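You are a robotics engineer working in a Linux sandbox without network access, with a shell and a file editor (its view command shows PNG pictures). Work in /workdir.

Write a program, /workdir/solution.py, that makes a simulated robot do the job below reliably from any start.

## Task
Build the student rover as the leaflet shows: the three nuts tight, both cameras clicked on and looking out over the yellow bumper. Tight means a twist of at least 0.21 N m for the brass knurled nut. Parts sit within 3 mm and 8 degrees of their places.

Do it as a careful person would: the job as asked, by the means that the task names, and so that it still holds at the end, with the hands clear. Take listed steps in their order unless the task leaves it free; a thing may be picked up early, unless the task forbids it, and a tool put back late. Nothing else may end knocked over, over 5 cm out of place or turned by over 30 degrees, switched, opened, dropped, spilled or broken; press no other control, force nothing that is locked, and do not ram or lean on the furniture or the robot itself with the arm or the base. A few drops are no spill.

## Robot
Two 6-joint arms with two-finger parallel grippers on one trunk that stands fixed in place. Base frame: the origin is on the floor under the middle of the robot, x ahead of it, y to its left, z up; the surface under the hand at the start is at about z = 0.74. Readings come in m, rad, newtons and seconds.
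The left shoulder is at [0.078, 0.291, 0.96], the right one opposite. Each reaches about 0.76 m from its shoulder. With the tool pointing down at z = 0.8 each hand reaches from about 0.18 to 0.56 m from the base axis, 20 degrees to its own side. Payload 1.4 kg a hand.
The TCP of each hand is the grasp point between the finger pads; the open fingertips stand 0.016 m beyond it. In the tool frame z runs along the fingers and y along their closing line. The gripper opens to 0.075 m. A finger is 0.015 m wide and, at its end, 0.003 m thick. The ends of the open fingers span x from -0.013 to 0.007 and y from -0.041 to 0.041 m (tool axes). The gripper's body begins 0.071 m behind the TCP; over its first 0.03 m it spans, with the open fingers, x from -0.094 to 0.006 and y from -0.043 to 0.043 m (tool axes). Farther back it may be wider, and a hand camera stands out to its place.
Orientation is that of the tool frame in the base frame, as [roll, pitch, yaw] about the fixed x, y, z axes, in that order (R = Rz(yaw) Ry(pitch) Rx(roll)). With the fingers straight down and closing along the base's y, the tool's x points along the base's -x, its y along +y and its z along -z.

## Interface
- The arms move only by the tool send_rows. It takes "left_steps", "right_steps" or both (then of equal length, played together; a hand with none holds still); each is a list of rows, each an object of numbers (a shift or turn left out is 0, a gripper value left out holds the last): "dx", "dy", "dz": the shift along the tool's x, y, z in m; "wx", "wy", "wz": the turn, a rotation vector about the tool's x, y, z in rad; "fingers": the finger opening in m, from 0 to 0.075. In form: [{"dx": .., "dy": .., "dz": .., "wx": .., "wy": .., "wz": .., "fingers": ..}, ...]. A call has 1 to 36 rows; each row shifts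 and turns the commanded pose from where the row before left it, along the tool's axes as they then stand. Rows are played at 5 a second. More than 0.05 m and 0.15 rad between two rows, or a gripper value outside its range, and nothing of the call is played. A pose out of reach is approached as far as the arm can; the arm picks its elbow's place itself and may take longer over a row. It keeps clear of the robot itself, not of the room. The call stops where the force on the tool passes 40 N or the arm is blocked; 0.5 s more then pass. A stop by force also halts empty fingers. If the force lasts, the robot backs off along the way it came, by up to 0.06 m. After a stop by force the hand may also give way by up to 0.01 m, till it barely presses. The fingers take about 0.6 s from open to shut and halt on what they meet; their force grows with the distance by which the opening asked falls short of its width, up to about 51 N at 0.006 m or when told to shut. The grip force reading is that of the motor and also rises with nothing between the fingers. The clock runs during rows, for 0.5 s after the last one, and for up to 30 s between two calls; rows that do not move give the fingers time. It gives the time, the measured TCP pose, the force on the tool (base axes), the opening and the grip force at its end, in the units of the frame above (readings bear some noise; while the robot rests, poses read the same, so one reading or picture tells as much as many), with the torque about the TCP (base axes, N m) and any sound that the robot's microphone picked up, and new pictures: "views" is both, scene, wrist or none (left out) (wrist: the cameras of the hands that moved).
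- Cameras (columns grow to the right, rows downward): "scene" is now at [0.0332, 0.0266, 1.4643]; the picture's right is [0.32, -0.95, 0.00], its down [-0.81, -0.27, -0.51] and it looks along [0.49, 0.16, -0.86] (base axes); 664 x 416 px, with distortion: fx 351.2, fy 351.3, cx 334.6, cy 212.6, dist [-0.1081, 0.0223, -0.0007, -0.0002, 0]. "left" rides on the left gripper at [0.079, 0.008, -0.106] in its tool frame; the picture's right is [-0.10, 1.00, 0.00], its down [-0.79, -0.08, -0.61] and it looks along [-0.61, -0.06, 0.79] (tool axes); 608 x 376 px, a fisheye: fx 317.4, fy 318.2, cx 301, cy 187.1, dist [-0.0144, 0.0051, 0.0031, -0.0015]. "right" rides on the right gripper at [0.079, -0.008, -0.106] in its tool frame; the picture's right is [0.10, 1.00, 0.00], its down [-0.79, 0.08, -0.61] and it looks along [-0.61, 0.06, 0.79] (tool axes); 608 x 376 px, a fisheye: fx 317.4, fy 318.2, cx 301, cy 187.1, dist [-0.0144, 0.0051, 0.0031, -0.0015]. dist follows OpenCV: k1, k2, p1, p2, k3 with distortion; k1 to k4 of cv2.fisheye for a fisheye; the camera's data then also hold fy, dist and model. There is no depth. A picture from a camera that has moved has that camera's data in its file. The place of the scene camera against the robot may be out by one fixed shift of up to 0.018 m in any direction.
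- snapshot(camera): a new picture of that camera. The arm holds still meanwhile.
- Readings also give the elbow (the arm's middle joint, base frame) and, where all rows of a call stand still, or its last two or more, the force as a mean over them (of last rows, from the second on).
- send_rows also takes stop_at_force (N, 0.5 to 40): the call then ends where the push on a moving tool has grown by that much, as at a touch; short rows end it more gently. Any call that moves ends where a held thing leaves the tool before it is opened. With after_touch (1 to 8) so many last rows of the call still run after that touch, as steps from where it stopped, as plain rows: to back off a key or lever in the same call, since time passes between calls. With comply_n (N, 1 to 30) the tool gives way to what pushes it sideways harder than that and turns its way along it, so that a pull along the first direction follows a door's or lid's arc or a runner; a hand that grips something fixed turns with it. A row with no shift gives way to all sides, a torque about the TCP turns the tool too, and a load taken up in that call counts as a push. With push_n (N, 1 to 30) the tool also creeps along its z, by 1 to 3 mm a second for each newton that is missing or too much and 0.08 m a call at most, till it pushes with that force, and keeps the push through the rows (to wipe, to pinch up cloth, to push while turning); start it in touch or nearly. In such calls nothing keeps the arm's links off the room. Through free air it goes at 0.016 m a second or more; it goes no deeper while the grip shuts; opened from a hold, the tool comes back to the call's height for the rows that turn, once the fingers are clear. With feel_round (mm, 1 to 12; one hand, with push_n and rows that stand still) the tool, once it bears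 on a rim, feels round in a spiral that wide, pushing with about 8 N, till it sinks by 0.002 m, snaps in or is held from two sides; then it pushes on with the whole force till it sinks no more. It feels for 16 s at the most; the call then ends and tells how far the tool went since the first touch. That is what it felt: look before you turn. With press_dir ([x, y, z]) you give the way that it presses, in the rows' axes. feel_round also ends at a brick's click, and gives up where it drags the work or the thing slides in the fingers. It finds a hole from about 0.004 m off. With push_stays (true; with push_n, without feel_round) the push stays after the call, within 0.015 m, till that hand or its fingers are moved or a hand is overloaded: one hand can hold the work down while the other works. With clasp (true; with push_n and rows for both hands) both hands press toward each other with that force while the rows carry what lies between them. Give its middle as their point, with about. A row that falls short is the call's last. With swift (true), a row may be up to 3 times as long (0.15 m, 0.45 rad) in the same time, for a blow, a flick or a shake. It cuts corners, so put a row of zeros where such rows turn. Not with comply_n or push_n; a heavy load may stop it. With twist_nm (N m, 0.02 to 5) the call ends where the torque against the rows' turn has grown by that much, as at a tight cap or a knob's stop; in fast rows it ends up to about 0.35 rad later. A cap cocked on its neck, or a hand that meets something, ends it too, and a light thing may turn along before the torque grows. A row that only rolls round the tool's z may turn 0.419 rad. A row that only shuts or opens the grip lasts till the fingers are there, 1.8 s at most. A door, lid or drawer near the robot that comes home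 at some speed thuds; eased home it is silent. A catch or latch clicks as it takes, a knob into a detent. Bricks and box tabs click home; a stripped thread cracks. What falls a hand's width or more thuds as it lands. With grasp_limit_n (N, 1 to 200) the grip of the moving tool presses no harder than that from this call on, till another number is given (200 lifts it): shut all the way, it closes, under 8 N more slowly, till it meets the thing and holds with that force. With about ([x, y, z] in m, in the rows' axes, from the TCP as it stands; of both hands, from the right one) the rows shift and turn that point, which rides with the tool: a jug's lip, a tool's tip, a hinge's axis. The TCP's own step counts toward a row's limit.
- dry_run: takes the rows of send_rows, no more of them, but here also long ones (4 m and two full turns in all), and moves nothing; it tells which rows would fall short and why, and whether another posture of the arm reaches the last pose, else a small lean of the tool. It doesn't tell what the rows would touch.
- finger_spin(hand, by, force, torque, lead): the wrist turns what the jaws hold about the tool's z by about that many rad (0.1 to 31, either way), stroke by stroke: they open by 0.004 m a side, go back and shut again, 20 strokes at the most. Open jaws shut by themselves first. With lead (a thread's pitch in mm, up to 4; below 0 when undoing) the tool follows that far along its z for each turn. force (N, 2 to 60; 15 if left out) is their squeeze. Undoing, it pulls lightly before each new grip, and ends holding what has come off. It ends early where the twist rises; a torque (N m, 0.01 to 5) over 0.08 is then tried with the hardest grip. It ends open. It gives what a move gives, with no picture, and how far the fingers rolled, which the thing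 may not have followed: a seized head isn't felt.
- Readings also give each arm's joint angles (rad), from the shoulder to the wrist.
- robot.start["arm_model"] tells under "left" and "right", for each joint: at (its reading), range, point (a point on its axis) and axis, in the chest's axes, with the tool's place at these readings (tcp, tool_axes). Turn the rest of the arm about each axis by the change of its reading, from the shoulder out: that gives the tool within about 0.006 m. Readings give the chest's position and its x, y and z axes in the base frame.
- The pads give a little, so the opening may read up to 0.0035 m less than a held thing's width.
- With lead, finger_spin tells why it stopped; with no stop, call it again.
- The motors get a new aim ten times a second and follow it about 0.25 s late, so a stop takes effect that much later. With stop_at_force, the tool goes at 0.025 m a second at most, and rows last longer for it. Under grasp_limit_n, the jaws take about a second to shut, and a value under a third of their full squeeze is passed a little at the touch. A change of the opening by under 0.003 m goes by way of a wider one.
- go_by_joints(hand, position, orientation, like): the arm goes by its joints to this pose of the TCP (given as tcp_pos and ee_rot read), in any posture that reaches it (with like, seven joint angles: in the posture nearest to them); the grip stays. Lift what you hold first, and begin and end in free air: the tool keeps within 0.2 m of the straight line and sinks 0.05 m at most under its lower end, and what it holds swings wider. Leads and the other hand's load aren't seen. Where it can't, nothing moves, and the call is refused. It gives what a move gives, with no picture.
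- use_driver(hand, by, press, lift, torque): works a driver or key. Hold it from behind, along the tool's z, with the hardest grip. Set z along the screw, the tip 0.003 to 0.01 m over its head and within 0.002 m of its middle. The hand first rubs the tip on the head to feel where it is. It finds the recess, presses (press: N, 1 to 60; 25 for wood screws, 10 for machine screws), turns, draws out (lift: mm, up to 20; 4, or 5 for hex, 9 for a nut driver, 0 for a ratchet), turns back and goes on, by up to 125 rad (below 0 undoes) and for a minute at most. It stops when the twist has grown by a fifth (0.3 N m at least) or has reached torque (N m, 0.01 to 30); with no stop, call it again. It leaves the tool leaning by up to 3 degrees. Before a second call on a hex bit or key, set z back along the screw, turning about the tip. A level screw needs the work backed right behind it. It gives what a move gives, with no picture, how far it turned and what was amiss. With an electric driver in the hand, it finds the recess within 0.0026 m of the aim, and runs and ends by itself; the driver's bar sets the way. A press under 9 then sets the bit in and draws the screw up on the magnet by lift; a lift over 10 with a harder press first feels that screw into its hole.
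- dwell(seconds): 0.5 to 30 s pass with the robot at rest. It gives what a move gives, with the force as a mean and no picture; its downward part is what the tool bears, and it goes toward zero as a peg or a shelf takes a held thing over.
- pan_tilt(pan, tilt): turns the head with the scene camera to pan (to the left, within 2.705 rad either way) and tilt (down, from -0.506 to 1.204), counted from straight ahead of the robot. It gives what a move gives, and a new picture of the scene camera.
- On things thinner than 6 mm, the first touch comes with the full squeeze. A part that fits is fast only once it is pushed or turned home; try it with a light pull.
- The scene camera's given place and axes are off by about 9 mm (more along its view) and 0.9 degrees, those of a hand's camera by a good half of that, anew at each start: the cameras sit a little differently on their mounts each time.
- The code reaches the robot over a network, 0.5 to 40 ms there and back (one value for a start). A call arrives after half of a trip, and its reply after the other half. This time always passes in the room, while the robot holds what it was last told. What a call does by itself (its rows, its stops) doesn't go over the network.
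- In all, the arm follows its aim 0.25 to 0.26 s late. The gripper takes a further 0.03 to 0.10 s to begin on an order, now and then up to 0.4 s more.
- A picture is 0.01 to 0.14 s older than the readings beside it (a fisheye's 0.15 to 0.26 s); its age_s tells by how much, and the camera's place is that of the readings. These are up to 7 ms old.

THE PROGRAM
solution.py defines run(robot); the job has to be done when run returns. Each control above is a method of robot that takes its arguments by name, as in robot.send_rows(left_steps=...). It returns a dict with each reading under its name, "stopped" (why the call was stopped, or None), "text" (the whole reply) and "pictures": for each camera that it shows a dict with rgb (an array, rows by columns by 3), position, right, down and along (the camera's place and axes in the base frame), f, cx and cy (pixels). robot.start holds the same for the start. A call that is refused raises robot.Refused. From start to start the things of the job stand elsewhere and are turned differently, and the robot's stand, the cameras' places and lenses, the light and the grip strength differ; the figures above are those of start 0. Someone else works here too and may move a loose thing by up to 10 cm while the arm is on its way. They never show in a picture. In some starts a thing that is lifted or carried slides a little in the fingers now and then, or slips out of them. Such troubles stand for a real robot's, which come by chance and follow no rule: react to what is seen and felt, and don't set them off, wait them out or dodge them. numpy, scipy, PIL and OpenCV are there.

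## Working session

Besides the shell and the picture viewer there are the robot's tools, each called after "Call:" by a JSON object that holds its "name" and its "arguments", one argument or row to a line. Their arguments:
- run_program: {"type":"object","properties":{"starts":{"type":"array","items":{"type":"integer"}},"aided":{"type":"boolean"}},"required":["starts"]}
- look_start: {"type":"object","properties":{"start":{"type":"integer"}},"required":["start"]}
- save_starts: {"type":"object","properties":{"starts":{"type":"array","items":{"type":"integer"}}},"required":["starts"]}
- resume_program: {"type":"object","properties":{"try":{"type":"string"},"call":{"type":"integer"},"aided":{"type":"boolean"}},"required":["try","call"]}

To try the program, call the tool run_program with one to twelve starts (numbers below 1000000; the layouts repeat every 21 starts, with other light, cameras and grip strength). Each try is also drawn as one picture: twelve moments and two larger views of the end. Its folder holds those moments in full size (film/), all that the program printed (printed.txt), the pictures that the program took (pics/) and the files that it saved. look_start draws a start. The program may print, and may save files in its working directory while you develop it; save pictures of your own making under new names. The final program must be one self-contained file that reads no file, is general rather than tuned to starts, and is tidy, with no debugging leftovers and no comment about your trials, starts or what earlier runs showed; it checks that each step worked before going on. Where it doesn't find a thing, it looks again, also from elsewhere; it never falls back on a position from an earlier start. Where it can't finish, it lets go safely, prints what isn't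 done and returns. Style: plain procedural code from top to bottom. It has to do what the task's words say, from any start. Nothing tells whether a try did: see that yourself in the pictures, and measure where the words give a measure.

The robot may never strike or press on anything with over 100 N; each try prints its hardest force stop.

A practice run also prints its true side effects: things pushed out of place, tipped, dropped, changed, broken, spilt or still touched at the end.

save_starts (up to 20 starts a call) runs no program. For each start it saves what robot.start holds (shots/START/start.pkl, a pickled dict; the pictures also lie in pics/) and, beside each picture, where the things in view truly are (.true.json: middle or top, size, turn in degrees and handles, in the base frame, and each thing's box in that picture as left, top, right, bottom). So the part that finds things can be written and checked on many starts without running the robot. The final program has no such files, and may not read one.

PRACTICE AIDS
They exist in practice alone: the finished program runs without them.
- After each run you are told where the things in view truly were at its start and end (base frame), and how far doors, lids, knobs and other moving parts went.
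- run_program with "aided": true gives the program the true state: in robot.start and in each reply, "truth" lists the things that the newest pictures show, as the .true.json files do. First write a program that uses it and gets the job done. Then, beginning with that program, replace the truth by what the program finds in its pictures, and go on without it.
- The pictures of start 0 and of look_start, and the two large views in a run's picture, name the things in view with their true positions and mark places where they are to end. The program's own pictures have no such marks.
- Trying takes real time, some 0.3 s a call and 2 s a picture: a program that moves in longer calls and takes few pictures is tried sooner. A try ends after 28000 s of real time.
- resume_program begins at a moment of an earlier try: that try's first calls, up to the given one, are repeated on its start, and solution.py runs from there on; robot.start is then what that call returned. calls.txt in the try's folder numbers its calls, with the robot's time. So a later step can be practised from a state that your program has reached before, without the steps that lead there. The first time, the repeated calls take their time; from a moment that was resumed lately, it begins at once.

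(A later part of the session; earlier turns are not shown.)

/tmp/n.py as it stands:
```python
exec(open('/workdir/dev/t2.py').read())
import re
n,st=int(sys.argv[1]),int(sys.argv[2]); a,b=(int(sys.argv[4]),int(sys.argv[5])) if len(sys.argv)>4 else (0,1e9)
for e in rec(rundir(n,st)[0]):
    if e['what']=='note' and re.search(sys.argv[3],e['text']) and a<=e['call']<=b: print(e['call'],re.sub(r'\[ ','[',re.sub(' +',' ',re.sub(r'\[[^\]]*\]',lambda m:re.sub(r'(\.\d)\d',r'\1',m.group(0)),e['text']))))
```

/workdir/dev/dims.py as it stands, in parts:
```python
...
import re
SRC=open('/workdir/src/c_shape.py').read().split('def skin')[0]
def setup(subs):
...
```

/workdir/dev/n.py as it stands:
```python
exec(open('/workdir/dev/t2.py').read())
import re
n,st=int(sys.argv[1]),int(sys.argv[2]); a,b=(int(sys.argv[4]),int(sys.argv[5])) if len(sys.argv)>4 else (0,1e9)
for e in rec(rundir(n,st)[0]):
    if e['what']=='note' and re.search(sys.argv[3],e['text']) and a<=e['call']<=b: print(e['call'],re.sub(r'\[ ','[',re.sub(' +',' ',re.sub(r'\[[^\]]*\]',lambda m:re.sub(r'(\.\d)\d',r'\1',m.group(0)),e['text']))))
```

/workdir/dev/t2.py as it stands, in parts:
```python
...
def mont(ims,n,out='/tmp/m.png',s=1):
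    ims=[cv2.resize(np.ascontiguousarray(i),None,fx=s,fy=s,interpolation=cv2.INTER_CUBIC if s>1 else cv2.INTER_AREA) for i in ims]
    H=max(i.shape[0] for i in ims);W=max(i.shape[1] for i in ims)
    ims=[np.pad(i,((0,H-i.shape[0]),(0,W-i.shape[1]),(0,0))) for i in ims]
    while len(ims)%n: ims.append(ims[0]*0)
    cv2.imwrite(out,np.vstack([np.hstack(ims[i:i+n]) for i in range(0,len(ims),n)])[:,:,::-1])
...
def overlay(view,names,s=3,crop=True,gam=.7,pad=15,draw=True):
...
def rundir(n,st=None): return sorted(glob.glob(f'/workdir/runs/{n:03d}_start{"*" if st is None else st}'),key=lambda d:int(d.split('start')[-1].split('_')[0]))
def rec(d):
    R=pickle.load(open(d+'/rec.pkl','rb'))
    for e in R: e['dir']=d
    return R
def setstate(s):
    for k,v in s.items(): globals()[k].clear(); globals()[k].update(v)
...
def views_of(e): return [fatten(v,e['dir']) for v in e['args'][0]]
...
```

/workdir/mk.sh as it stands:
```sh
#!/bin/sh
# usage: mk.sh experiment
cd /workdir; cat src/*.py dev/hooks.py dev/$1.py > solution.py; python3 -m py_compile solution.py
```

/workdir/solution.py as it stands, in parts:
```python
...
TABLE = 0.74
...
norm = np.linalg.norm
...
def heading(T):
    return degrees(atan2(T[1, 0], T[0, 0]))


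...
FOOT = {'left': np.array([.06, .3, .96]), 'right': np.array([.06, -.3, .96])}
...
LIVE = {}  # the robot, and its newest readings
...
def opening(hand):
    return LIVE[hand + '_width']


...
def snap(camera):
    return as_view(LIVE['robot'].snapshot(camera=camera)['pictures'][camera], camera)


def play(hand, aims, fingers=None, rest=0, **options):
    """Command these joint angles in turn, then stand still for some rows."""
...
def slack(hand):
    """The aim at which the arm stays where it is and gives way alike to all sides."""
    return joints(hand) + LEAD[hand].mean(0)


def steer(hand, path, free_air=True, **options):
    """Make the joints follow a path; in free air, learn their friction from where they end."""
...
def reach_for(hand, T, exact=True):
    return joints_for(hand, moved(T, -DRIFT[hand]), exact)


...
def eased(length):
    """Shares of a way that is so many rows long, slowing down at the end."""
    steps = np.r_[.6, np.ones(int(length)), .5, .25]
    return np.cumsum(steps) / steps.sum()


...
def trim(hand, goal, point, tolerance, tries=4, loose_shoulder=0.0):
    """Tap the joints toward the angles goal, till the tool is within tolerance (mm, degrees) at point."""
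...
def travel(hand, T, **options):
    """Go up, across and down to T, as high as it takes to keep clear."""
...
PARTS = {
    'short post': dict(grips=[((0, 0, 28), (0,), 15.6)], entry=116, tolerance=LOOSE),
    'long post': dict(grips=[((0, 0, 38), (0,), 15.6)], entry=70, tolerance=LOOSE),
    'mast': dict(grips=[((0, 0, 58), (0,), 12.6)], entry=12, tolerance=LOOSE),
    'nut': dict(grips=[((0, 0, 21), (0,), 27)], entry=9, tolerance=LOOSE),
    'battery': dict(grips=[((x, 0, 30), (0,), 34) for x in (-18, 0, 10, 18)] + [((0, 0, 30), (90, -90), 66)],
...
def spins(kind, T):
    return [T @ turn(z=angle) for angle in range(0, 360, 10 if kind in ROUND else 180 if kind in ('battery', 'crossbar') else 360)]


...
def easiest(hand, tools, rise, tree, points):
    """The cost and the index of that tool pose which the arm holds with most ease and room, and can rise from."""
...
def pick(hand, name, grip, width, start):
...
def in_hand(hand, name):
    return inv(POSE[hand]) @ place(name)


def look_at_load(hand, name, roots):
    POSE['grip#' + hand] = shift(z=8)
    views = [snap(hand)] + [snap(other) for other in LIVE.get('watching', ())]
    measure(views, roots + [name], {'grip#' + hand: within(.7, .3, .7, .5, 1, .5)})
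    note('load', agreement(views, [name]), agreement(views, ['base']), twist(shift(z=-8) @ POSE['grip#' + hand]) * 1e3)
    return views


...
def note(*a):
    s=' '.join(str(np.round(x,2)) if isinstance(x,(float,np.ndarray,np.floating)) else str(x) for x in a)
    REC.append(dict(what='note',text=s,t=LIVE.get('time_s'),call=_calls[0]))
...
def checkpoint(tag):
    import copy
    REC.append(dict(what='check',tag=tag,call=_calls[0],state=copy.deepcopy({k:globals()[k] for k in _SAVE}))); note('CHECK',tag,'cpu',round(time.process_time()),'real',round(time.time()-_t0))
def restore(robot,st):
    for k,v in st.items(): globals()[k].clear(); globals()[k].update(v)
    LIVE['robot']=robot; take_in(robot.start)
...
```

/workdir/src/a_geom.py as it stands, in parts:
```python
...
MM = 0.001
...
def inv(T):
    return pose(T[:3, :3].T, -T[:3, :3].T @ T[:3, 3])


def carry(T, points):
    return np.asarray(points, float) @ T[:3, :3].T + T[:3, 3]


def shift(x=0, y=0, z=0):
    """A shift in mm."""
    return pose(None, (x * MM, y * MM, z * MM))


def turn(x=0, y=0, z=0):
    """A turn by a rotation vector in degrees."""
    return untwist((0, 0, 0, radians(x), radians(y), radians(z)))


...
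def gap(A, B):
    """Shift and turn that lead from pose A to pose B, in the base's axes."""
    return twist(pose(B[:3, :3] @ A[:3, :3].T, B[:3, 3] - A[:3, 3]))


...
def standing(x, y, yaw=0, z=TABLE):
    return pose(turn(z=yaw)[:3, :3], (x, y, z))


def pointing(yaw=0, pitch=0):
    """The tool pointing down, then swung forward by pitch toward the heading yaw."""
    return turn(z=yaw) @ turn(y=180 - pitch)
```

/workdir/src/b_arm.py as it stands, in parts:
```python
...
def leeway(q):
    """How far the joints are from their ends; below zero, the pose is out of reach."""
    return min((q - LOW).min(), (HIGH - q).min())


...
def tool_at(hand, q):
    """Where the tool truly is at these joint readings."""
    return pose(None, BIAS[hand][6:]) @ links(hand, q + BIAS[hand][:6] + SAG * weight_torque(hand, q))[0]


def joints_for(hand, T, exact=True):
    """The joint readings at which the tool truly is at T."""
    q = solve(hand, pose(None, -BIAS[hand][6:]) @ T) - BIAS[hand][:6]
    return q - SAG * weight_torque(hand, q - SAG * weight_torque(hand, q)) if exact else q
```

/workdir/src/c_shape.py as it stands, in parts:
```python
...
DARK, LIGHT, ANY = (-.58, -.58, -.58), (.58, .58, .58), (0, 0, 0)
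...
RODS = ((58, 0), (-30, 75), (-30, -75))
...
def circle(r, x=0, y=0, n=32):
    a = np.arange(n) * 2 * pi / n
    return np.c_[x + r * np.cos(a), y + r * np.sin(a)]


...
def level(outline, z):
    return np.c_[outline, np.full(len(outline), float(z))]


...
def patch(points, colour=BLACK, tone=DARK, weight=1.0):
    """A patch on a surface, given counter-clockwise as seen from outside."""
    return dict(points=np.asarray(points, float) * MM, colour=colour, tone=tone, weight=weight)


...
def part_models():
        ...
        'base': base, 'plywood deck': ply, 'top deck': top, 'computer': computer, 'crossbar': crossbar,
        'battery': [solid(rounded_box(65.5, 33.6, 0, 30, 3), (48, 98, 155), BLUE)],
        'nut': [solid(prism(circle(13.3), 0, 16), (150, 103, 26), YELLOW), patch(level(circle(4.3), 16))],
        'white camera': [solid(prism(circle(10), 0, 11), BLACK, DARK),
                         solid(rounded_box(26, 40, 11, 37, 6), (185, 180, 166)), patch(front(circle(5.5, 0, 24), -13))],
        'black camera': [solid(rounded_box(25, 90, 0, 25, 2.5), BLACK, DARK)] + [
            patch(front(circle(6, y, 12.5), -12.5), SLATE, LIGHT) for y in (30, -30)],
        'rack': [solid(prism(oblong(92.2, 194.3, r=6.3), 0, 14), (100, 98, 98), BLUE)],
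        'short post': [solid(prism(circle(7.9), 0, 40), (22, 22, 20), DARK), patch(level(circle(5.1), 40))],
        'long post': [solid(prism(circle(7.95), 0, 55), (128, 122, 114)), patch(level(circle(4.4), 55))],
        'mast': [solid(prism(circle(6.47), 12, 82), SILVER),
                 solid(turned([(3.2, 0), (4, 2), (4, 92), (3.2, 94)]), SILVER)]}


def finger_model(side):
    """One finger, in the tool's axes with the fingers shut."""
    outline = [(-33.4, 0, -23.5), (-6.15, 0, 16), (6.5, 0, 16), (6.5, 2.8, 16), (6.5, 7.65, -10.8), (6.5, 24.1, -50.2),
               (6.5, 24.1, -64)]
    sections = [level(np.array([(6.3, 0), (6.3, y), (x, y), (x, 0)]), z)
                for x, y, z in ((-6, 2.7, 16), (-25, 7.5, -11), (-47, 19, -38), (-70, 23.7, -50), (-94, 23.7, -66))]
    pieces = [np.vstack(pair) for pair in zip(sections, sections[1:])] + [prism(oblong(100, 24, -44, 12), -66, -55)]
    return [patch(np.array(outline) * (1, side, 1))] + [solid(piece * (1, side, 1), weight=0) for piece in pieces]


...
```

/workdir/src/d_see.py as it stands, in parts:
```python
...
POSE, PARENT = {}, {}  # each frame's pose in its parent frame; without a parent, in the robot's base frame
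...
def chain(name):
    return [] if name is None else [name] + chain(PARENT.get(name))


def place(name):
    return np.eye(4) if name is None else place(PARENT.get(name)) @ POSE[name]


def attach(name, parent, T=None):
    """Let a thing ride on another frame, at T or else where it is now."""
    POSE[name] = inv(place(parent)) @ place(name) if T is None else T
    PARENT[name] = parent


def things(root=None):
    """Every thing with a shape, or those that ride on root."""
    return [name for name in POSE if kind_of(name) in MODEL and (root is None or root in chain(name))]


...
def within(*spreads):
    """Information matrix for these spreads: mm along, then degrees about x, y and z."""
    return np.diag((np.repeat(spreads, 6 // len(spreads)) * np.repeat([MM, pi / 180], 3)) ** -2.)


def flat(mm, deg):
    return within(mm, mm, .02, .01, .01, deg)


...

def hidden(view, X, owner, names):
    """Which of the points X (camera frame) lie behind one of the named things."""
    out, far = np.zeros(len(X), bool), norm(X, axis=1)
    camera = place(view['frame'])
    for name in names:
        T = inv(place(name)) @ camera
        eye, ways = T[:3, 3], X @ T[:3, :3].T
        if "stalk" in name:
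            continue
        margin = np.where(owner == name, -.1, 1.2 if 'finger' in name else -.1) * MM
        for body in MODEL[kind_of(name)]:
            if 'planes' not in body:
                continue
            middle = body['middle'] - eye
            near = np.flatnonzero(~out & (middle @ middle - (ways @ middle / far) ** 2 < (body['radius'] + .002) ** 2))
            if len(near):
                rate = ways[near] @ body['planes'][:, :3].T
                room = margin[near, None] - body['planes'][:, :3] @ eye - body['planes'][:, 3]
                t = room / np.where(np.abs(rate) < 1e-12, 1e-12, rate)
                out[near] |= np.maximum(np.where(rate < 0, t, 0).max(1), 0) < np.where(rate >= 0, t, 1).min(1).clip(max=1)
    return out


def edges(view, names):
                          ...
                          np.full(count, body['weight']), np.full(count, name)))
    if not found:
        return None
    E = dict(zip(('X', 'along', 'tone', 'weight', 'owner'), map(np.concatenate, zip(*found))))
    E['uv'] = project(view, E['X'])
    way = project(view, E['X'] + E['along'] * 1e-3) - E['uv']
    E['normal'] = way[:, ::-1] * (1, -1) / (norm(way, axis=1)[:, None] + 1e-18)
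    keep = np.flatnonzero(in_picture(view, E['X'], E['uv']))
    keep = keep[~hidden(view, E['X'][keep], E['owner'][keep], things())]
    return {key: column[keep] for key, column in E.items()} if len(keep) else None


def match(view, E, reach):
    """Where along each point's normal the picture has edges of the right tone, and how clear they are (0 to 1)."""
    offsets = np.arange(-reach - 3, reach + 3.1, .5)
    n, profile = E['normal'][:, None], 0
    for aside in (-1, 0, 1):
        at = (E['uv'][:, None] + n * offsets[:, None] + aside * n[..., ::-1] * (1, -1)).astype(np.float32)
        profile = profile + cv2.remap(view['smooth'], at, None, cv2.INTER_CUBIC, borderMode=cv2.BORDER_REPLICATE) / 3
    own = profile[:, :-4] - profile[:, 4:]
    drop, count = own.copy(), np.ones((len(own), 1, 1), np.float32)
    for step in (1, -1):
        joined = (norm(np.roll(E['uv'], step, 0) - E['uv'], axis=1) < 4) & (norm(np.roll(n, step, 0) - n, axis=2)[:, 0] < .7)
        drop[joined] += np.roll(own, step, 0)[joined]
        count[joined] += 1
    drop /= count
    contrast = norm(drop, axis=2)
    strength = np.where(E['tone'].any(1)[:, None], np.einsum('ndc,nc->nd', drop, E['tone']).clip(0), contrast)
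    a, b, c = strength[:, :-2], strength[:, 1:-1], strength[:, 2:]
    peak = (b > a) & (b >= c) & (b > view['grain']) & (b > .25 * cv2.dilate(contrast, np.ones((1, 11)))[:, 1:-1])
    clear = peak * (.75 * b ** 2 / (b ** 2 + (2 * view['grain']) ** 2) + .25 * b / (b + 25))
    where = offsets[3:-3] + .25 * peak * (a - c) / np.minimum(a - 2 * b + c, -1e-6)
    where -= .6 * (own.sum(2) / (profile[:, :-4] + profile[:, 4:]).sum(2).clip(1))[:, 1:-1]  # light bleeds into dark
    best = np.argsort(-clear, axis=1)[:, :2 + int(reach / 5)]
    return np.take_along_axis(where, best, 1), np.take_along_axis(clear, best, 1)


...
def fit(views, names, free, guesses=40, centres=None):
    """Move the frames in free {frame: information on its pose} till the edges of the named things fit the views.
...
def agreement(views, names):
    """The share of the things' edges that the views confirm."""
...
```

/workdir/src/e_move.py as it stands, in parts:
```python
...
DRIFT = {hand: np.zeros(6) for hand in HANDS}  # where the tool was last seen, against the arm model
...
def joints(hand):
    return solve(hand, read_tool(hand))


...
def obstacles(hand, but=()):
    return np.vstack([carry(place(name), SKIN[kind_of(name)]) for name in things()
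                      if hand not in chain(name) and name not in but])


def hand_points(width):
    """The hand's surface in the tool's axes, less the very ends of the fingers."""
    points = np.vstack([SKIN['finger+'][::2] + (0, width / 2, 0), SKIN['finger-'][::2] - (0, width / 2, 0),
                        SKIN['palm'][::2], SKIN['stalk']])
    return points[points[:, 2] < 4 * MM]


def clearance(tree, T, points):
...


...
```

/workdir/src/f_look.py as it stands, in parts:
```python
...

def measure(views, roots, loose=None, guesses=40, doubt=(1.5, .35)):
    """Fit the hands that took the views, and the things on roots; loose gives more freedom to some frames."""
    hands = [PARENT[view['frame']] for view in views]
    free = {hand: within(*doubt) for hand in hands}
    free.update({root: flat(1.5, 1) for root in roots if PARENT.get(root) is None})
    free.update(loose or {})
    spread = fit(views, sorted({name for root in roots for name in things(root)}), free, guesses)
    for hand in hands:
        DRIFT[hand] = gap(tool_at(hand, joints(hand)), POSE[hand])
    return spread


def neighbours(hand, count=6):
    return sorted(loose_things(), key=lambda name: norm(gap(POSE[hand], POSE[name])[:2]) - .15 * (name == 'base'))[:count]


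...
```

```bash
cd /workdir && python3 - <<'E'
s=open('src/f_look.py').read()
a=s.index('def measure'); b=s.index('def neighbours')
s=s[:a]+'''def measure(views, roots, loose=None, guesses=30, doubt=(1, .25)):
    """Fit the hands that took the views, and the things on roots; loose gives more freedom to some frames."""
    loose, centres = loose or {}, dict(POSE)
    hands = {PARENT[view['frame']]: within(*doubt) for view in views}
    names = sorted({name for root in roots for name in things(root)})
    steady = [name for name in names if not set(chain(name)) & set(loose)]
    for view, hand in zip(views, hands):
        fit([view], steady, {hand: hands[hand] / 2}, guesses)
    for frame in loose:
        fit(views, things(frame), {frame: loose[frame]}, 2 * guesses)
    fit(views, names, {**hands, **{root: flat(.7, .5) for root in roots if PARENT.get(root) is None}, **loose}, 0, centres)
    for hand in hands:
        DRIFT[hand] = gap(tool_at(hand, joints(hand)), POSE[hand])


'''+s[b:]
open('src/f_look.py','w').write(s)
s=open('src/d_see.py').read()
s=s.replace("1.2 if 'finger' in name else -.1","-.1")
s=s.replace("        margin = np.where(owner == name, -.1, -.1) * MM\n","").replace("room = margin[near, None] - body","room = -.1 * MM - body").replace("def hidden(view, X, owner, names)","def hidden(view, X, names)").replace("E['X'][keep], E['owner'][keep], things()","E['X'][keep], things()")
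s=s.replace("(.75 * b ** 2 / (b ** 2 + (2 * view['grain']) ** 2) + .25 * b / (b + 25))","(.6 * b ** 2 / (b ** 2 + (2 * view['grain']) ** 2) + .45 * b / (b + 20))")
open('src/d_see.py','w').write(s)
s=open('src/c_shape.py').read()
s=s.replace("level(np.array([(6.3, 0), (6.3, y), (x, y), (x, 0)]), z)\n                for x, y, z in ((-6, 2.7, 16),","level(np.array([(6.3, .6), (6.3, y), (x, y), (x, .6)]), z)\n                for x, y, z in ((-6, 2.7, 16),")
s=s.replace("patch(level(circle(5.1), 40))]","patch(level(circle(5.1), 40)),\n                       patch(level(circle(7.9), 40), None, LIGHT, .5)]")
open('src/c_shape.py','w').write(s)
E
cat > /tmp/a.py <<'E'
exec(open('/workdir/dev/t2.py').read())
ims=[]
for st in (6,1,2,3):
  R=rec(rundir(12,st)[0])
  for i,e in enumerate(R):
    if e['what']=='note' and e['text'].startswith('gripped'):
        m=R[i-1]; setstate(m['before']); V=views_of(m); n=list(m['args'][2])[0]; h=PARENT[V[0]['frame']]
        b=inv(POSE[h])@place(n); measure(V,*m['args'][1:3]); a=inv(m['after']['POSE'][h])@m['after']['POSE'][n]
        print(st,e['call'],n,round(agreement(V,[n]),2),gap(b,inv(POSE[h])@place(n))*U,gap(b,a)[:3]*1e3,DRIFT[h]*U)
        if 'short' in n: ims.append(overlay(V[0],[n],2.5,carry(POSE[h],(0,0,.005)),pad=65))
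mont(ims,4)
E
python3 /tmp/a.py
```

```text
6 35 short post#0 0.62 [-0.88 -0.26 -0.11  0.21  0.23  0.44] [-0.86 -0.14 -0.11] [-0.8   0.73  0.31  0.31 -0.31 -0.02]
6 73 short post#1 0.58 [-3.53 -0.74 -2.8   0.19  0.04  0.55] [-0.57  0.71 -4.17] [-0.55  0.66 -0.37  0.27 -0.34  0.05]
1 37 short post#0 0.69 [ 0.04 -0.15 -0.26 -0.18  0.01  0.24] [-0.01  0.07 -0.22] [-0.58 -0.54 -0.14  0.38 -0.32 -0.16]
1 68 short post#1 0.65 [-0.24 -0.67  0.08 -0.    0.26  0.27] [-0.21 -0.59  0.08] [-0.62 -0.34 -0.32  0.39 -0.44  0.03]
1 102 short post#2 0.73 [-0.04  0.21 -0.36 -0.    0.45  0.37] [ 0.04  0.27 -0.41] [-0.71 -0.62 -0.59  0.41 -0.38 -0.07]
1 131 battery#0 0.8 [ 0.2   0.27  0.07 -0.28  0.35 -0.14] [0.13 0.09 0.19] [-1.23 -0.36 -1.49  0.68 -0.34 -0.07]
1 178 battery#1 0.63 [ 0.67  1.33 -0.04  0.46  0.39  0.38] [ 0.66  1.3  -0.06] [-1.23 -0.33  0.17  0.29 -0.48  0.1 ]
1 208 plywood deck 0.71 [-0.28  0.54 -0.38 -0.32  0.04  0.02] [-0.25  0.57 -0.45] [ 1.65 -1.73 -0.92 -0.76 -0.17 -0.25]
1 240 long post#0 0.64 [-0.18  1.46 -0.97 -0.46  0.36  0.31] [-0.2   1.43 -0.93] [-0.09  0.18  0.4   0.25 -0.22 -0.08]
1 289 long post#1 0.58 [-0.54  0.07 -0.73 -0.39  0.17 -0.09] [-0.38  0.04 -0.99] [-0.69 -0.52  0.37  0.27 -0.41 -0.03]
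1 321 long post#2 0.69 [ 0.16  0.06 -0.1  -0.2   0.3   0.16] [ 0.23  0.02 -0.15] [-0.34 -0.1   0.41  0.24 -0.45 -0.04]
1 348 computer 0.81 [-1.58  0.09 -0.1   0.38 -0.16  0.56] [-1.63  0.11 -0.04] [-0.69  1.   -1.43  0.5  -0.54 -0.13]
1 395 top deck 0.74 [-0.13  0.33 -0.16  0.02 -0.06  0.03] [-0.13  0.33 -0.16] [ 0.42 -0.88 -0.42 -0.43 -0.29  0.2 ]
2 35 short post#0 0.65 [-0.17 -0.95  0.   -0.32  0.22 -0.74] [-0.14 -0.89 -0.04] [-0.34  0.27  0.07  0.22 -0.31 -0.05]
2 75 short post#1 0.68 [-0.63 -1.16  0.38 -0.22  0.31 -0.46] [-0.58 -1.1   0.34] [ 0.23  1.12 -0.01  0.06 -0.24 -0.04]
2 111 short post#2 0.7 [-0.24  0.02 -0.17 -0.37  0.19 -0.53] [-0.18  0.08 -0.22] [-0.56 -0.67 -0.33  0.12 -0.26 -0.12]
2 150 battery#0 0.72 [-0.5   0.41 -0.08 -0.08  0.08  0.02] [-0.51  0.61 -0.06] [-1.18  0.79 -0.17  0.05  0.35  0.04]
2 165 battery#0 0.79 [ 0.49  0.79 -0.18 -0.05 -0.05 -0.32] [ 0.47  0.66 -0.14] [-1.27  1.08 -0.94  0.17  0.    0.14]
2 213 battery#1 0.7 [ 0.06  0.1  -0.96  0.28  0.25  0.33] [ 0.1   0.05 -1.02] [ 1.61 -0.8   0.62 -0.32  0.05 -0.  ]
2 231 battery#1 0.79 [ 0.1   0.47 -0.06 -0.04  0.43 -0.02] [0.06 0.41 0.02] [-1.15  0.36 -0.48  0.27 -0.05 -0.18]
2 272 plywood deck 0.7 [-0.11  0.15 -0.11 -0.21 -0.01 -0.24] [-0.08  0.17 -0.16] [ 0.58 -1.05  0.43 -0.24  0.01 -0.22]
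2 323 long post#0 0.57 [-0.07  0.01 -0.39  0.29  0.4   0.4 ] [ 0.16 -0.   -0.61] [-0.69 -0.34  0.55  0.12 -0.19 -0.05]
2 349 long post#1 0.63 [-0.55  0.2  -0.39  0.2  -0.09  0.02] [-0.51  0.22 -0.41] [-0.32 -0.09  0.76  0.11 -0.21  0.  ]
2 373 long post#2 0.67 [-0.12  0.31 -0.3   0.29  0.04  0.4 ] [-0.07  0.3  -0.37] [-0.2  -0.13  1.05  0.1  -0.29 -0.01]
2 420 computer 0.63 [-0.33  0.17  0.14  0.04 -0.22  0.26] [-0.27  0.2   0.06] [-1.6  -1.95 -1.13 -0.04 -0.42  0.11]
2 455 top deck 0.76 [-0.13  0.24 -0.28  0.13  0.02  0.11] [-0.13  0.24 -0.28] [-0.15 -0.8   0.95 -0.   -0.24 -0.12]
3 34 short post#0 0.7 [-0.24 -0.17 -0.41  0.23  0.28  0.56] [-0.21 -0.16 -0.44] [ 0.14  0.01 -0.41  0.32 -0.2  -0.05]
3 64 short post#1 0.69 [-1.48 -0.09 -1.2  -0.59  0.12 -0.48] [-1.47 -0.05 -1.2 ] [-0.41 -0.65 -0.37  0.34 -0.29 -0.06]
3 98 short post#2 0.72 [-0.19  0.59  0.34 -0.5   0.51 -0.49] [-0.14  0.62  0.28] [-0.41 -0.38 -0.5   0.21 -0.35 -0.  ]
3 136 battery#0 0.79 [ 0.09 -1.69 -0.31 -0.08  0.08  0.34] [ 0.05 -1.8  -0.24] [-1.29  0.22 -1.51  0.4  -0.47  0.02]
3 171 battery#1 0.83 [-0.25  0.67 -0.17 -0.38  0.22  0.  ] [-0.27  0.5  -0.08] [-1.3   0.26 -1.52  0.12 -0.65  0.19]
3 206 plywood deck 0.7 [-1.71 -2.15 -1.47 -0.04 -0.13 -0.01] [-1.69 -2.13 -1.52] [ 3.01  0.26 -2.16 -0.44 -0.38  0.16]
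3 241 long post#0 0.67 [-0.07 -0.03 -0.48  0.2   0.32  0.06] [ 0.04 -0.01 -0.61] [ 0.24 -0.    0.2   0.22 -0.2   0.  ]
3 272 long post#1 0.63 [-0.69  0.74 -1.24  0.24 -0.08  0.26] [-0.59  0.76 -1.43] [-0.11 -0.23  0.06  0.22 -0.23 -0.05]
3 304 long post#2 0.6 [-0.17  0.15 -0.33  0.3  -0.17  0.42] [-0.02  0.12 -0.47] [ 0.23  0.4  -0.03  0.2  -0.23 -0.04]
3 339 computer 0.83 [-0.53 -0.09 -0.65  0.06 -0.14  0.06] [-0.5  -0.07 -0.7 ] [-1.18 -0.42 -1.72  0.42 -0.46  0.24]
3 390 top deck 0.8 [ 0.79 -0.4   0.46  0.03  0.09 -0.02] [ 0.79 -0.41  0.45] [ 0.34  2.03  0.89 -0.12 -0.3   0.2 ]
```

View /tmp/m.png

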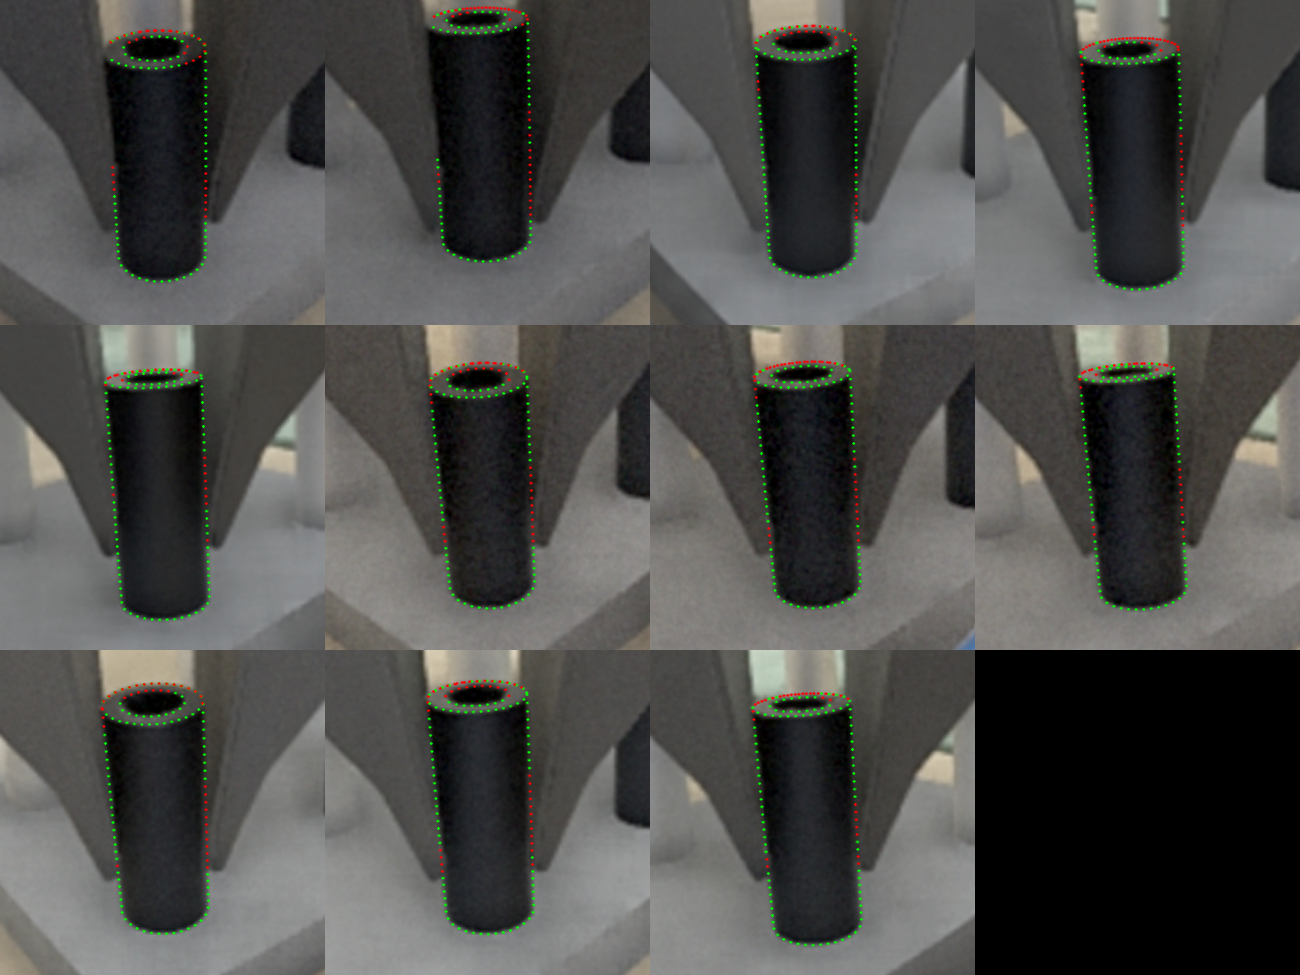

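```bash
cd /workdir && cat > /tmp/a.py <<'E'
exec(open('/workdir/dev/t2.py').read())
R=rec(rundir(12,3)[0]); setstate([e for e in R if e['what']=='check'][-1]['state'])
for bx,by,yaw in ((.453,.25,-10),(.485,.22,0),(.52,.19,15),(.52,.19,-10)):
  POSE['base']=standing(bx,by,yaw)
  for i in range(3):
    for j in range(3): attach(f'nut#{j}','base',shift(*RODS[j],162))
    tree=cKDTree(obstacles('left',[f'nut#{i}'])); out=[]
    for p in range(0,50,5):
        ok=[]
        for h in range(-120,121,5):
            T=place('base')@shift(*RODS[i],167+11)@turn(z=-yaw)@pointing(h,p)@shift(z=-10); q=joints_for('left',T)
            ok.append(leeway(q)>.1 and q[2]>.65 and clearance(tree,T,hand_points(.04))>.005)
        runs=[list(g) for k,g in itertools.groupby(zip(ok,range(-120,121,5)),lambda x:x[0]) if k]
        r=max(runs,key=len) if runs else None
        out.append(f'{p}:{r[0][1]}..{r[-1][1]}' if r else f'{p}:-')
    print(bx,by,i,' '.join(out))
E
python3 /tmp/a.py
```

```text
0.453 0.25 0 0:65..110 5:-115..110 10:-115..100 15:-105..90 20:-100..85 25:-95..80 30:-95..80 35:-95..80 40:-90..75 45:-90..75
0.453 0.25 1 0:-110..120 5:-105..120 10:-105..120 15:-100..115 20:-100..115 25:-95..110 30:-90..105 35:-90..100 40:-85..100 45:-80..95
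0.453 0.25 2 0:-120..100 5:-120..95 10:-120..95 15:-120..90 20:-120..90 25:-120..85 30:-115..85 35:-110..80 40:-110..75 45:-105..70
0.485 0.22 0 0:- 5:- 10:- 15:-75..60 20:-85..65 25:-85..65 30:-85..70 35:-85..70 40:-85..70 45:-85..70
0.485 0.22 1 0:-115..115 5:-110..115 10:-110..115 15:-105..110 20:-105..110 25:-100..105 30:-100..100 35:-95..95 40:-90..90 45:-90..90
0.485 0.22 2 0:-120..95 5:-120..95 10:-120..90 15:-120..90 20:-120..80 25:-120..75 30:-115..70 35:-110..70 40:-110..65 45:-105..65
0.52 0.19 0 0:- 5:- 10:- 15:- 20:-35..15 25:-60..40 30:-70..50 35:-75..55 40:-80..55 45:-80..60
0.52 0.19 1 0:-120..110 5:-115..110 10:-115..105 15:-110..105 20:-110..100 25:-105..95 30:-100..90 35:-100..85 40:-95..85 45:-95..80
0.52 0.19 2 0:95..95 5:- 10:- 15:-90..45 20:-95..50 25:-100..55 30:-100..55 35:-100..55 40:-100..55 45:-100..55
0.52 0.19 0 0:- 5:- 10:- 15:- 20:- 25:-55..30 30:-70..45 35:-75..50 40:-80..50 45:-80..55
0.52 0.19 1 0:55..115 5:-115..110 10:-110..110 15:-105..95 20:-100..90 25:-95..85 30:-95..85 35:-90..85 40:-90..80 45:-85..80
0.52 0.19 2 0:50..95 5:-120..90 10:-120..85 15:-120..70 20:-115..70 25:-110..65 30:-110..65 35:-110..60 40:-105..60 45:-105..60
```

```bash
cd /workdir && cat > dev/st.py <<'E'
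# st.py run start tag : embed a checkpoint in solution.py
import sys,glob,pickle,base64,zlib
d=sorted(glob.glob(f'/workdir/runs/{int(sys.argv[1]):03d}_start{sys.argv[2]}*'),key=len)[0]
e=[e for e in pickle.load(open(d+'/rec.pkl','rb')) if e['what']=='check' and e['tag']==sys.argv[3]][-1]
open('/workdir/solution.py','a').write(f"\nimport base64,zlib\nSTATE=pickle.loads(zlib.decompress(base64.b64decode({base64.b64encode(zlib.compress(pickle.dumps(e['state'])))!r})))\n_calls[0]={e['call']}\n")
print(d,'call',e['call'])
E
cat > dev/x2.py <<'E'
OBSERVE=False
def experiment(robot):
    restore(robot,STATE); hand='left'; name='nut#0'; seat=shift(*RODS[2],162); width=.027
    grip=shift(z=11)@pointing(0,25)@shift(z=-10)
    starts=spins('nut',place(name)); _,i=easiest(hand,[T@grip for T in starts],.045,cKDTree(obstacles(hand,[name])),hand_points(.05))
    pick(hand,name,grip,width,starts[i]); checkpoint('picked')
    def tool(h,z,g=None): return standing(*(place('base')@seat)[:2,3],h,TABLE+.162+z*MM)@(inv(in_hand(hand,name)) if g is None else g)
    def off(): return gap(place('base')@seat,place(name))*np.repeat([1e3,57.3],3)
    travel('right', standing(*POSE['base'][:2, 3], 0, .97) @ shift(-110, -230) @ pointing(66, 40), rest=1); LIVE['watching'] = ['right']
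    travel(hand,tool(0,23),rest=2); part=PARTS['nut']; goal=place('base')@seat
    for count in range(7):
        look_at_load(hand, name, ['base'])
        touch = reach_for(hand, tool(0,9))
        down = np.eye(6)[1] * MM / (norm((goal[:3, 3] - FOOT[hand])[:2]) - .02)
        note('hover', count, off())
        if count == 0: steer(hand, [joints(hand) * (1 - s) + (touch - 6 * down) * s for s in eased(1)])
        if trim(hand, touch - 5 * down, place(name)[:3, 3], part['tolerance'], 3, .005) == 0 and count: break
        play(hand, [], rest=1)
    checkpoint('hover')
    start = joints(hand); start[1] = touch[1]
    steer(hand,[start + down * mm for mm in (-2, 0, 2,4,6)],free_air=False,rest=2)
    look_at_load(hand, name, ['base']); note('touch',off(),LIVE['text'])
    g=inv(in_hand(hand,name)); z=off()[2]
    def swing(a,b,z,**k): steer(hand,[reach_for(hand,tool(a+(b-a)*s,z,g)) for s in eased(abs(b-a)/7.5)],**k)
    swing(0,45,z-4,free_air=False,rest=2); look_at_load(hand, name, ['base']); note('back',off(),LIVE[hand+'_contact_force'],LIVE[hand+'_ft_torque'])
    for k in range(14):
        z=off()[2]
        swing(45,-75,z-(4 if k<2 else 1),free_air=False,rest=2); look_at_load(hand, name, ['base']); note('fwd',k,off(),heading(place(name)),LIVE[hand+'_contact_force'],LIVE[hand+'_ft_torque'],opening(hand)*1e3,[l for l in LIVE['text'].split('\n') if 'ound' in l])
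        z=off()[2]
        play(hand,[],fingers=.042,rest=2); attach(name,'base',seat@shift(z=z))
        swing(-75,45,z,rest=2); V=[snap(hand),snap('right')]; measure(V,['base'],{name:within(1,1,2,2,2,1)}); note('free',k,off(),agreement(V,[name]),gap(tool(45,off()[2],g),POSE[hand])*np.repeat([1e3,57.3],3))
        checkpoint(f'free{k}')
        z=off()[2]
        if z<-3 or norm(off()[:2])>4: break
        play(hand,[slack(hand)],fingers=0,rest=3); attach(name,None,tool(45,z,np.eye(4))); attach(name,'grip#left')
E
./mk.sh x2; python3 dev/st.py 12 3 end
```

```text
/workdir/runs/012_start3 call 416
```

Call:
{"name": "resume_program", "arguments": {
  "try": "012_start3",
  "call": 416,
  "aided": true
}}

```text
start 3: the program ran to its end; ended at 742 s after 144 calls; force stops 0; side effects: rt nut is still touched; picture: runs/013_start3/film.png
truly, at the start (base frame, m): round drive base middle [0.483, 0.229, 0.826], turned -98.0 degrees; blue battery pack middle [0.462, 0.056, 0.755], turned -105.0 degrees; blue battery pack middle [0.441, -0.004, 0.755], turned -91.0 degrees; short black post middle [0.534, 0.02, 0.774], turned -90.0 degrees; long silver post middle [0.586, 0.02, 0.782], turned -90.0 degrees; short black post middle [0.534, -0.03, 0.774], turned -90.0 degrees; long silver post middle [0.586, -0.03, 0.782], turned -90.0 degrees; short black post middle [0.534, -0.08, 0.774], turned -90.0 degrees; long silver post middle [0.586, -0.08, 0.782], turned -90.0 degrees; plywood deck middle [0.354, 0.489, 0.748], turned -88.0 degrees; mini computer middle [0.462, -0.101, 0.754], turned -84.0 degrees; black top deck middle [0.539, 0.475, 0.75], turned -90.0 degrees; mast rod middle [0.534, -0.13, 0.789], turned -90.0 degrees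; mast rod middle [0.586, -0.13, 0.789], turned -90.0 degrees; red crossbar middle [0.299, 0.262, 0.751], turned -70.0 degrees; brass knurled nut middle [0.383, 0.068, 0.748], turned 159.0 degrees
truly, at the end (base frame, m): round drive base middle [0.483, 0.229, 0.826], turned -98.0 degrees; blue battery pack middle [0.467, 0.199, 0.81], turned 82.0 degrees; long silver post middle [0.541, 0.222, 0.868], turned -69.0 degrees; short black post middle [0.444, 0.159, 0.815], turned -67.0 degrees; long silver post middle [0.443, 0.159, 0.868], turned -68.0 degrees; plywood deck middle [0.487, 0.229, 0.843], turned -98.0 degrees; mini computer middle [0.475, 0.231, 0.855], turned -98.0 degrees; black top deck middle [0.487, 0.229, 0.906], turned -98.0 degrees; mast rod middle [0.534, -0.13, 0.789], turned -90.0 degrees; mast rod middle [0.586, -0.13, 0.789], turned -90.0 degrees; red crossbar middle [0.299, 0.262, 0.751], turned -70.0 degrees; brass knurled nut middle [0.443, 0.159, 0.912], turned -27.0 degrees; brass knurled nut middle [0.284, 0.064, 0.748], turned 157.0 degrees; brass knurled nut middle [0.327, -0.103, 0.748], turned -179.0 degrees; stereo camera middle [0.28, -0.018, 0.753], turned -85.0 degrees; white mast camera middle [0.319, 0.161, 0.757], turned -78.0 degrees
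```

```bash
cd /workdir; ls runs | tail -2
```

```text
012_start6
013_start3
```

```bash
cd /workdir && python3 dev/n.py 13 3 '^(?!CHECK free)' | cut -c1-190; head -3 runs/013_start3/calls.txt | cut -c1-200; tail -2 runs/013_start3/calls.txt | cut -c1-200; ls runs/013_start3/pics | head -4
```

```text
418 pick look nut#0 0.52 [1.9 1.4 -1.0 4.4 -3.7 3.1]
424 pick look nut#0 0.49 [0.9 -0.2 -1.5 3.4 -2.8 0.0]
429 at grip [-3.5 2.9 -1.8 5.2 12.9 -6.3]
432 gripped 26.5 60.1 0.43 [4.2 -0.0 0.1 5.5 21.8 6.0]
433 CHECK picked cpu 2 real 22
437 load 0.44 0.5 [0.0 0. -0.0 1.7 -6.6 -0.5 ]
437 hover 0 [-1.5 -0.8 20.9 0.0 -0.3 6.6]
442 load 0.44 0.5 [0.1 0.0 -0.0 0.9 -11.3 -0.3]
442 hover 1 [0.8 0.0 13.3 -0.5 -0.8 8.1]
442 CHECK hover cpu 3 real 39
445 load 0.43 0.48 [0.0 0. -0.1 1.0 -16.8 -0.2]
445 touch [-0.4 0.7 7.6 -0.1 -0.2 7.9] time_s: 560.2
left_tcp_pos: [0.472, 0.182, 0.986]
left_ee_rot: [3.1, 0.42, 3.06]
left_contact_force: [-6.6, 1.6, 3.4]
left_mean force: [-6.3, 1.9, 3.2]
left_ft_torque: [-0.1, -0.1, 0.0]
left_width: 0.0265
left_gripper_force: 59.6
left_joint angles: [0.37, 0.39, 0.0, 1.61, 0.76, 1.71, 0.36]
left_elbow: [0.13, 0.218, 1.21]
right_tcp_pos: [0.319, -0.049, 0.938]
right_ee_rot: [3.04, 0.67, -2.08]
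right_contact_force: [1.2, -0.3, 3.1]
right_mean force: [-0.1, -0.5, 2.4]
right_ft_torque: [-0.0, 0.1, -0.0]
right_width: 0.075
right_gripper_force: 0.0
right_joint angles: [0.68, 0.25, 0.0, 1.72, 0.52, 1.21, -0.37]
right_elbow: [0.198, -0.228, 1.28]
left joints allow a turn about the tool's z of: [2.43, -1.75]
chest position: [-0.001, 0.001, 0.999]
chest axes: [[1.0, 0.0, 0.001], [0.0, 1.0, 0.0], [-0.001, 0.0, 1.0]]
head pan, tilt: [0.39, 0.98]
448 load 0.3 0.53 [1.7 0.2 0.4 -3.4 4.0 0.2]
448 back [3.7 4.3 6.4 0.5 1.1 48.7 ] [-4.7, 6.1, -0.1] [-0.1, 0.0, -0.9]
451 load 0.18 0.44 [1.5 0.2 0.5 -2.5 1.5 -0.0]
451 fwd 0 [2.0 -4.2 5.6 0.4 -0.6 -66.4] -74.07 [-5.3, 0.6, -0.7] [-0.0, 0.4, 0.1] 26.0 []
455 free 0 [-0.1 0.0 7.8 0.4 -1.2 -0.0] 0.54 [2.7 3.6 -1.5 -0.2 0.7 0.0]
459 load 0.43 0.43 [0.6 0.6 0.0 1.4 -3.2 -0.8]
459 fwd 1 [0.6 1.6 6.7 -1.1 -1.1 -66.7 ] -74.27 [-4.7, 0.7, 0.3] [-0.0, 0.4, 0.1] 26.2 []
463 free 1 [0.0 0.2 7.3 0.3 -1.3 -0.0] 0.53 [0.8 3.9 0.4 0.0 0.9 0.0]
467 load 0.41 0.43 [-0.1 1.2 0.1 -1.8 -9.1 -0.3]
467 fwd 2 [0.6 1.5 6.2 -0.6 -1.2 -66.4] -74.12 [-5.1, 0.7, 0.4] [-0.0, 0.4, 0.1] 26.2 []
471 free 2 [-0.2 0.0 7.1 0.4 -1.0 -0.0] 0.52 [0.5 2.8 -0.1 -0.1 0.9 -0.0]
475 load 0.3 0.44 [-0.5 0.4 -0.0 -0.8 -3.5 -0.3]
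475 fwd 3 [-0.3 1.4 5.9 -0.1 -0.4 -66.3] -73.95 [-5.6, 1.7, -0.2] [-0.1, 0.3, 0.1] 26.2 []
479 free 3 [0.0 0.2 6.4 0.4 -1.4 -0.0] 0.53 [0.0 2.4 0.6 -0.2 0.8 -0.0]
483 load 0.4 0.43 [-1.2 0.9 -0.5 -1.8 -11.8 -0.9]
483 fwd 4 [0.6 1.8 5.4 -0.6 -1.2 -66.0] -73.84 [-6.7, 1.7, 0.4] [-0.2, -0.0, 0.1] 26.0 []
487 free 4 [0.0 0.2 6.1 0.4 -1.3 -0.0] 0.52 [0.6 1.4 0.6 -0.1 1.0 -0.3]
491 load 0.24 0.42 [-1.4 0.2 -1.2 -0.8 -5.6 -0.3]
491 fwd 5 [-0.7 1.8 5.3 -0.2 -0.2 -65.9] -73.52 [-5.6, 0.2, 0.2] [-0.0, 0.3, 0.1] 26.5 []
495 free 5 [-0.0 0.3 5.5 0.6 -1.4 0.0] 0.51 [-0.5 2.3 0.2 -0.1 0.9 0.0]
499 load 0.17 0.44 [-1.7 0.0 -1.4 -0.8 -7.9 -0.1]
499 fwd 6 [-0.9 1.8 4.5 -0.1 -0.4 -66.7] -74.39 [-6.2, 1.4, -0.1] [0.0, 0.2, 0.0] 26.2 []
503 free 6 [0.1 0.3 5.2 0.6 -1.1 -0.0] 0.5 [0.6 0.5 -0.3 -0.6 0.9 -0.2]
507 load 0.39 0.43 [-2.3 0.4 -1.6 -0.0 -20.3 -1.2]
507 fwd 7 [0.8 1.2 3.9 -0.7 -1.1 -66.1] -73.76 [-5.6, 0.7, -0.7] [-0.1, 0.2, 0.1] 26.0 []
511 free 7 [0.1 0.4 4.7 0.4 -1.2 -0.0] 0.51 [-0.9 0.5 -0.0 -0.4 1.2 -0.0]
515 load 0.04 0.44 [-0.4 0.1 0.0 -0.3 -0.7 -0.3]
515 fwd 8 [0.1 2.7 0.8 0.9 0.5 -66.6] -74.28 [-7.7, 2.3, -0.2] [-0.0, 0.0, 0.1] 26.5 []
519 free 8 [0.1 0.4 4.2 0.5 -1.1 -0.0] 0.51 [0.1 1.0 -3.3 -0.3 0.7 0.0]
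523 load 0.4 0.45 [-0.7 0.2 -0.3 1.8 -15.9 -1.6]
523 fwd 9 [0.9 1.5 3.2 -0.5 -0.6 -66.4] -74.1 [-6.3, 1.7, 0.2] [-0.0, 0.2, 0.1] 26.2 []
527 free 9 [-0.0 0.2 4.0 0.3 -1.3 -0.0] 0.49 [-0.3 1.5 -0.2 -0.2 0.8 -0.0]
531 load 0.36 0.43 [-1.2 0.4 -0.3 -1.0 -21.2 -0.7]
531 fwd 10 [0.8 1.7 2.9 0.1 -0.7 -66.7] -74.35 [-6.0, 1.5, -0.4] [-0.0, 0.0, 0.0] 26.0 []
535 free 10 [0.1 0.4 3.5 0.5 -1.5 -0.0] 0.5 [-0.2 1.3 -0.1 -0.1 0.8 0.0]
539 load 0.36 0.42 [-1.4 0.4 -0.8 -1.2 -23.9 -0.8]
539 fwd 11 [0.8 1.5 2.3 0.0 -0.3 -66.6] -74.22 [-4.6, 0.7, -0.5] [0.0, 0.3, 0.0] 26.5 []
543 free 11 [0.1 0.4 3.0 0.4 -1.3 -0.0] 0.5 [-0.4 1.4 0.1 -0.2 0.8 -0.1 ]
547 load 0.36 0.43 [-1.5 0.6 -1.2 -2.3 -23.1 -0.9]
547 fwd 12 [0.6 1.5 2.0 0.2 -0.5 -65.3] -73.08 [-5.7, 1.1, -1.2] [0.0, 0.4, 0.1] 26.2 []
551 free 12 [-0. 0.2 2.7 0.4 -1.4 -0.0] 0.5 [-1.1 1.8 -0.9 -0.3 0.9 -0.2]
555 load 0.31 0.43 [-2. 0.8 -0.9 -2.5 -17.4 -1.5]
555 fwd 13 [0.5 1.2 1.4 0.1 -0.4 -65.6] -73.38 [-3.8, 0.7, 0.0] [0.0, 0.5, 0.1] 26.0 []
559 free 13 [0.3 0.4 2.2 0.6 -1.3 -0.0] 0.5 [0.4 0.8 -0.2 -0.3 1.0 -0.2]
560 CHECK end cpu 17 real 462
1 3.0 s send_rows
2 3.7 s send_rows
3 3.7 s snapshot
559 740.8 s snapshot
560 742.5 s send_rows
458_left.json
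458_left.png
460_left.json
460_left.png
```

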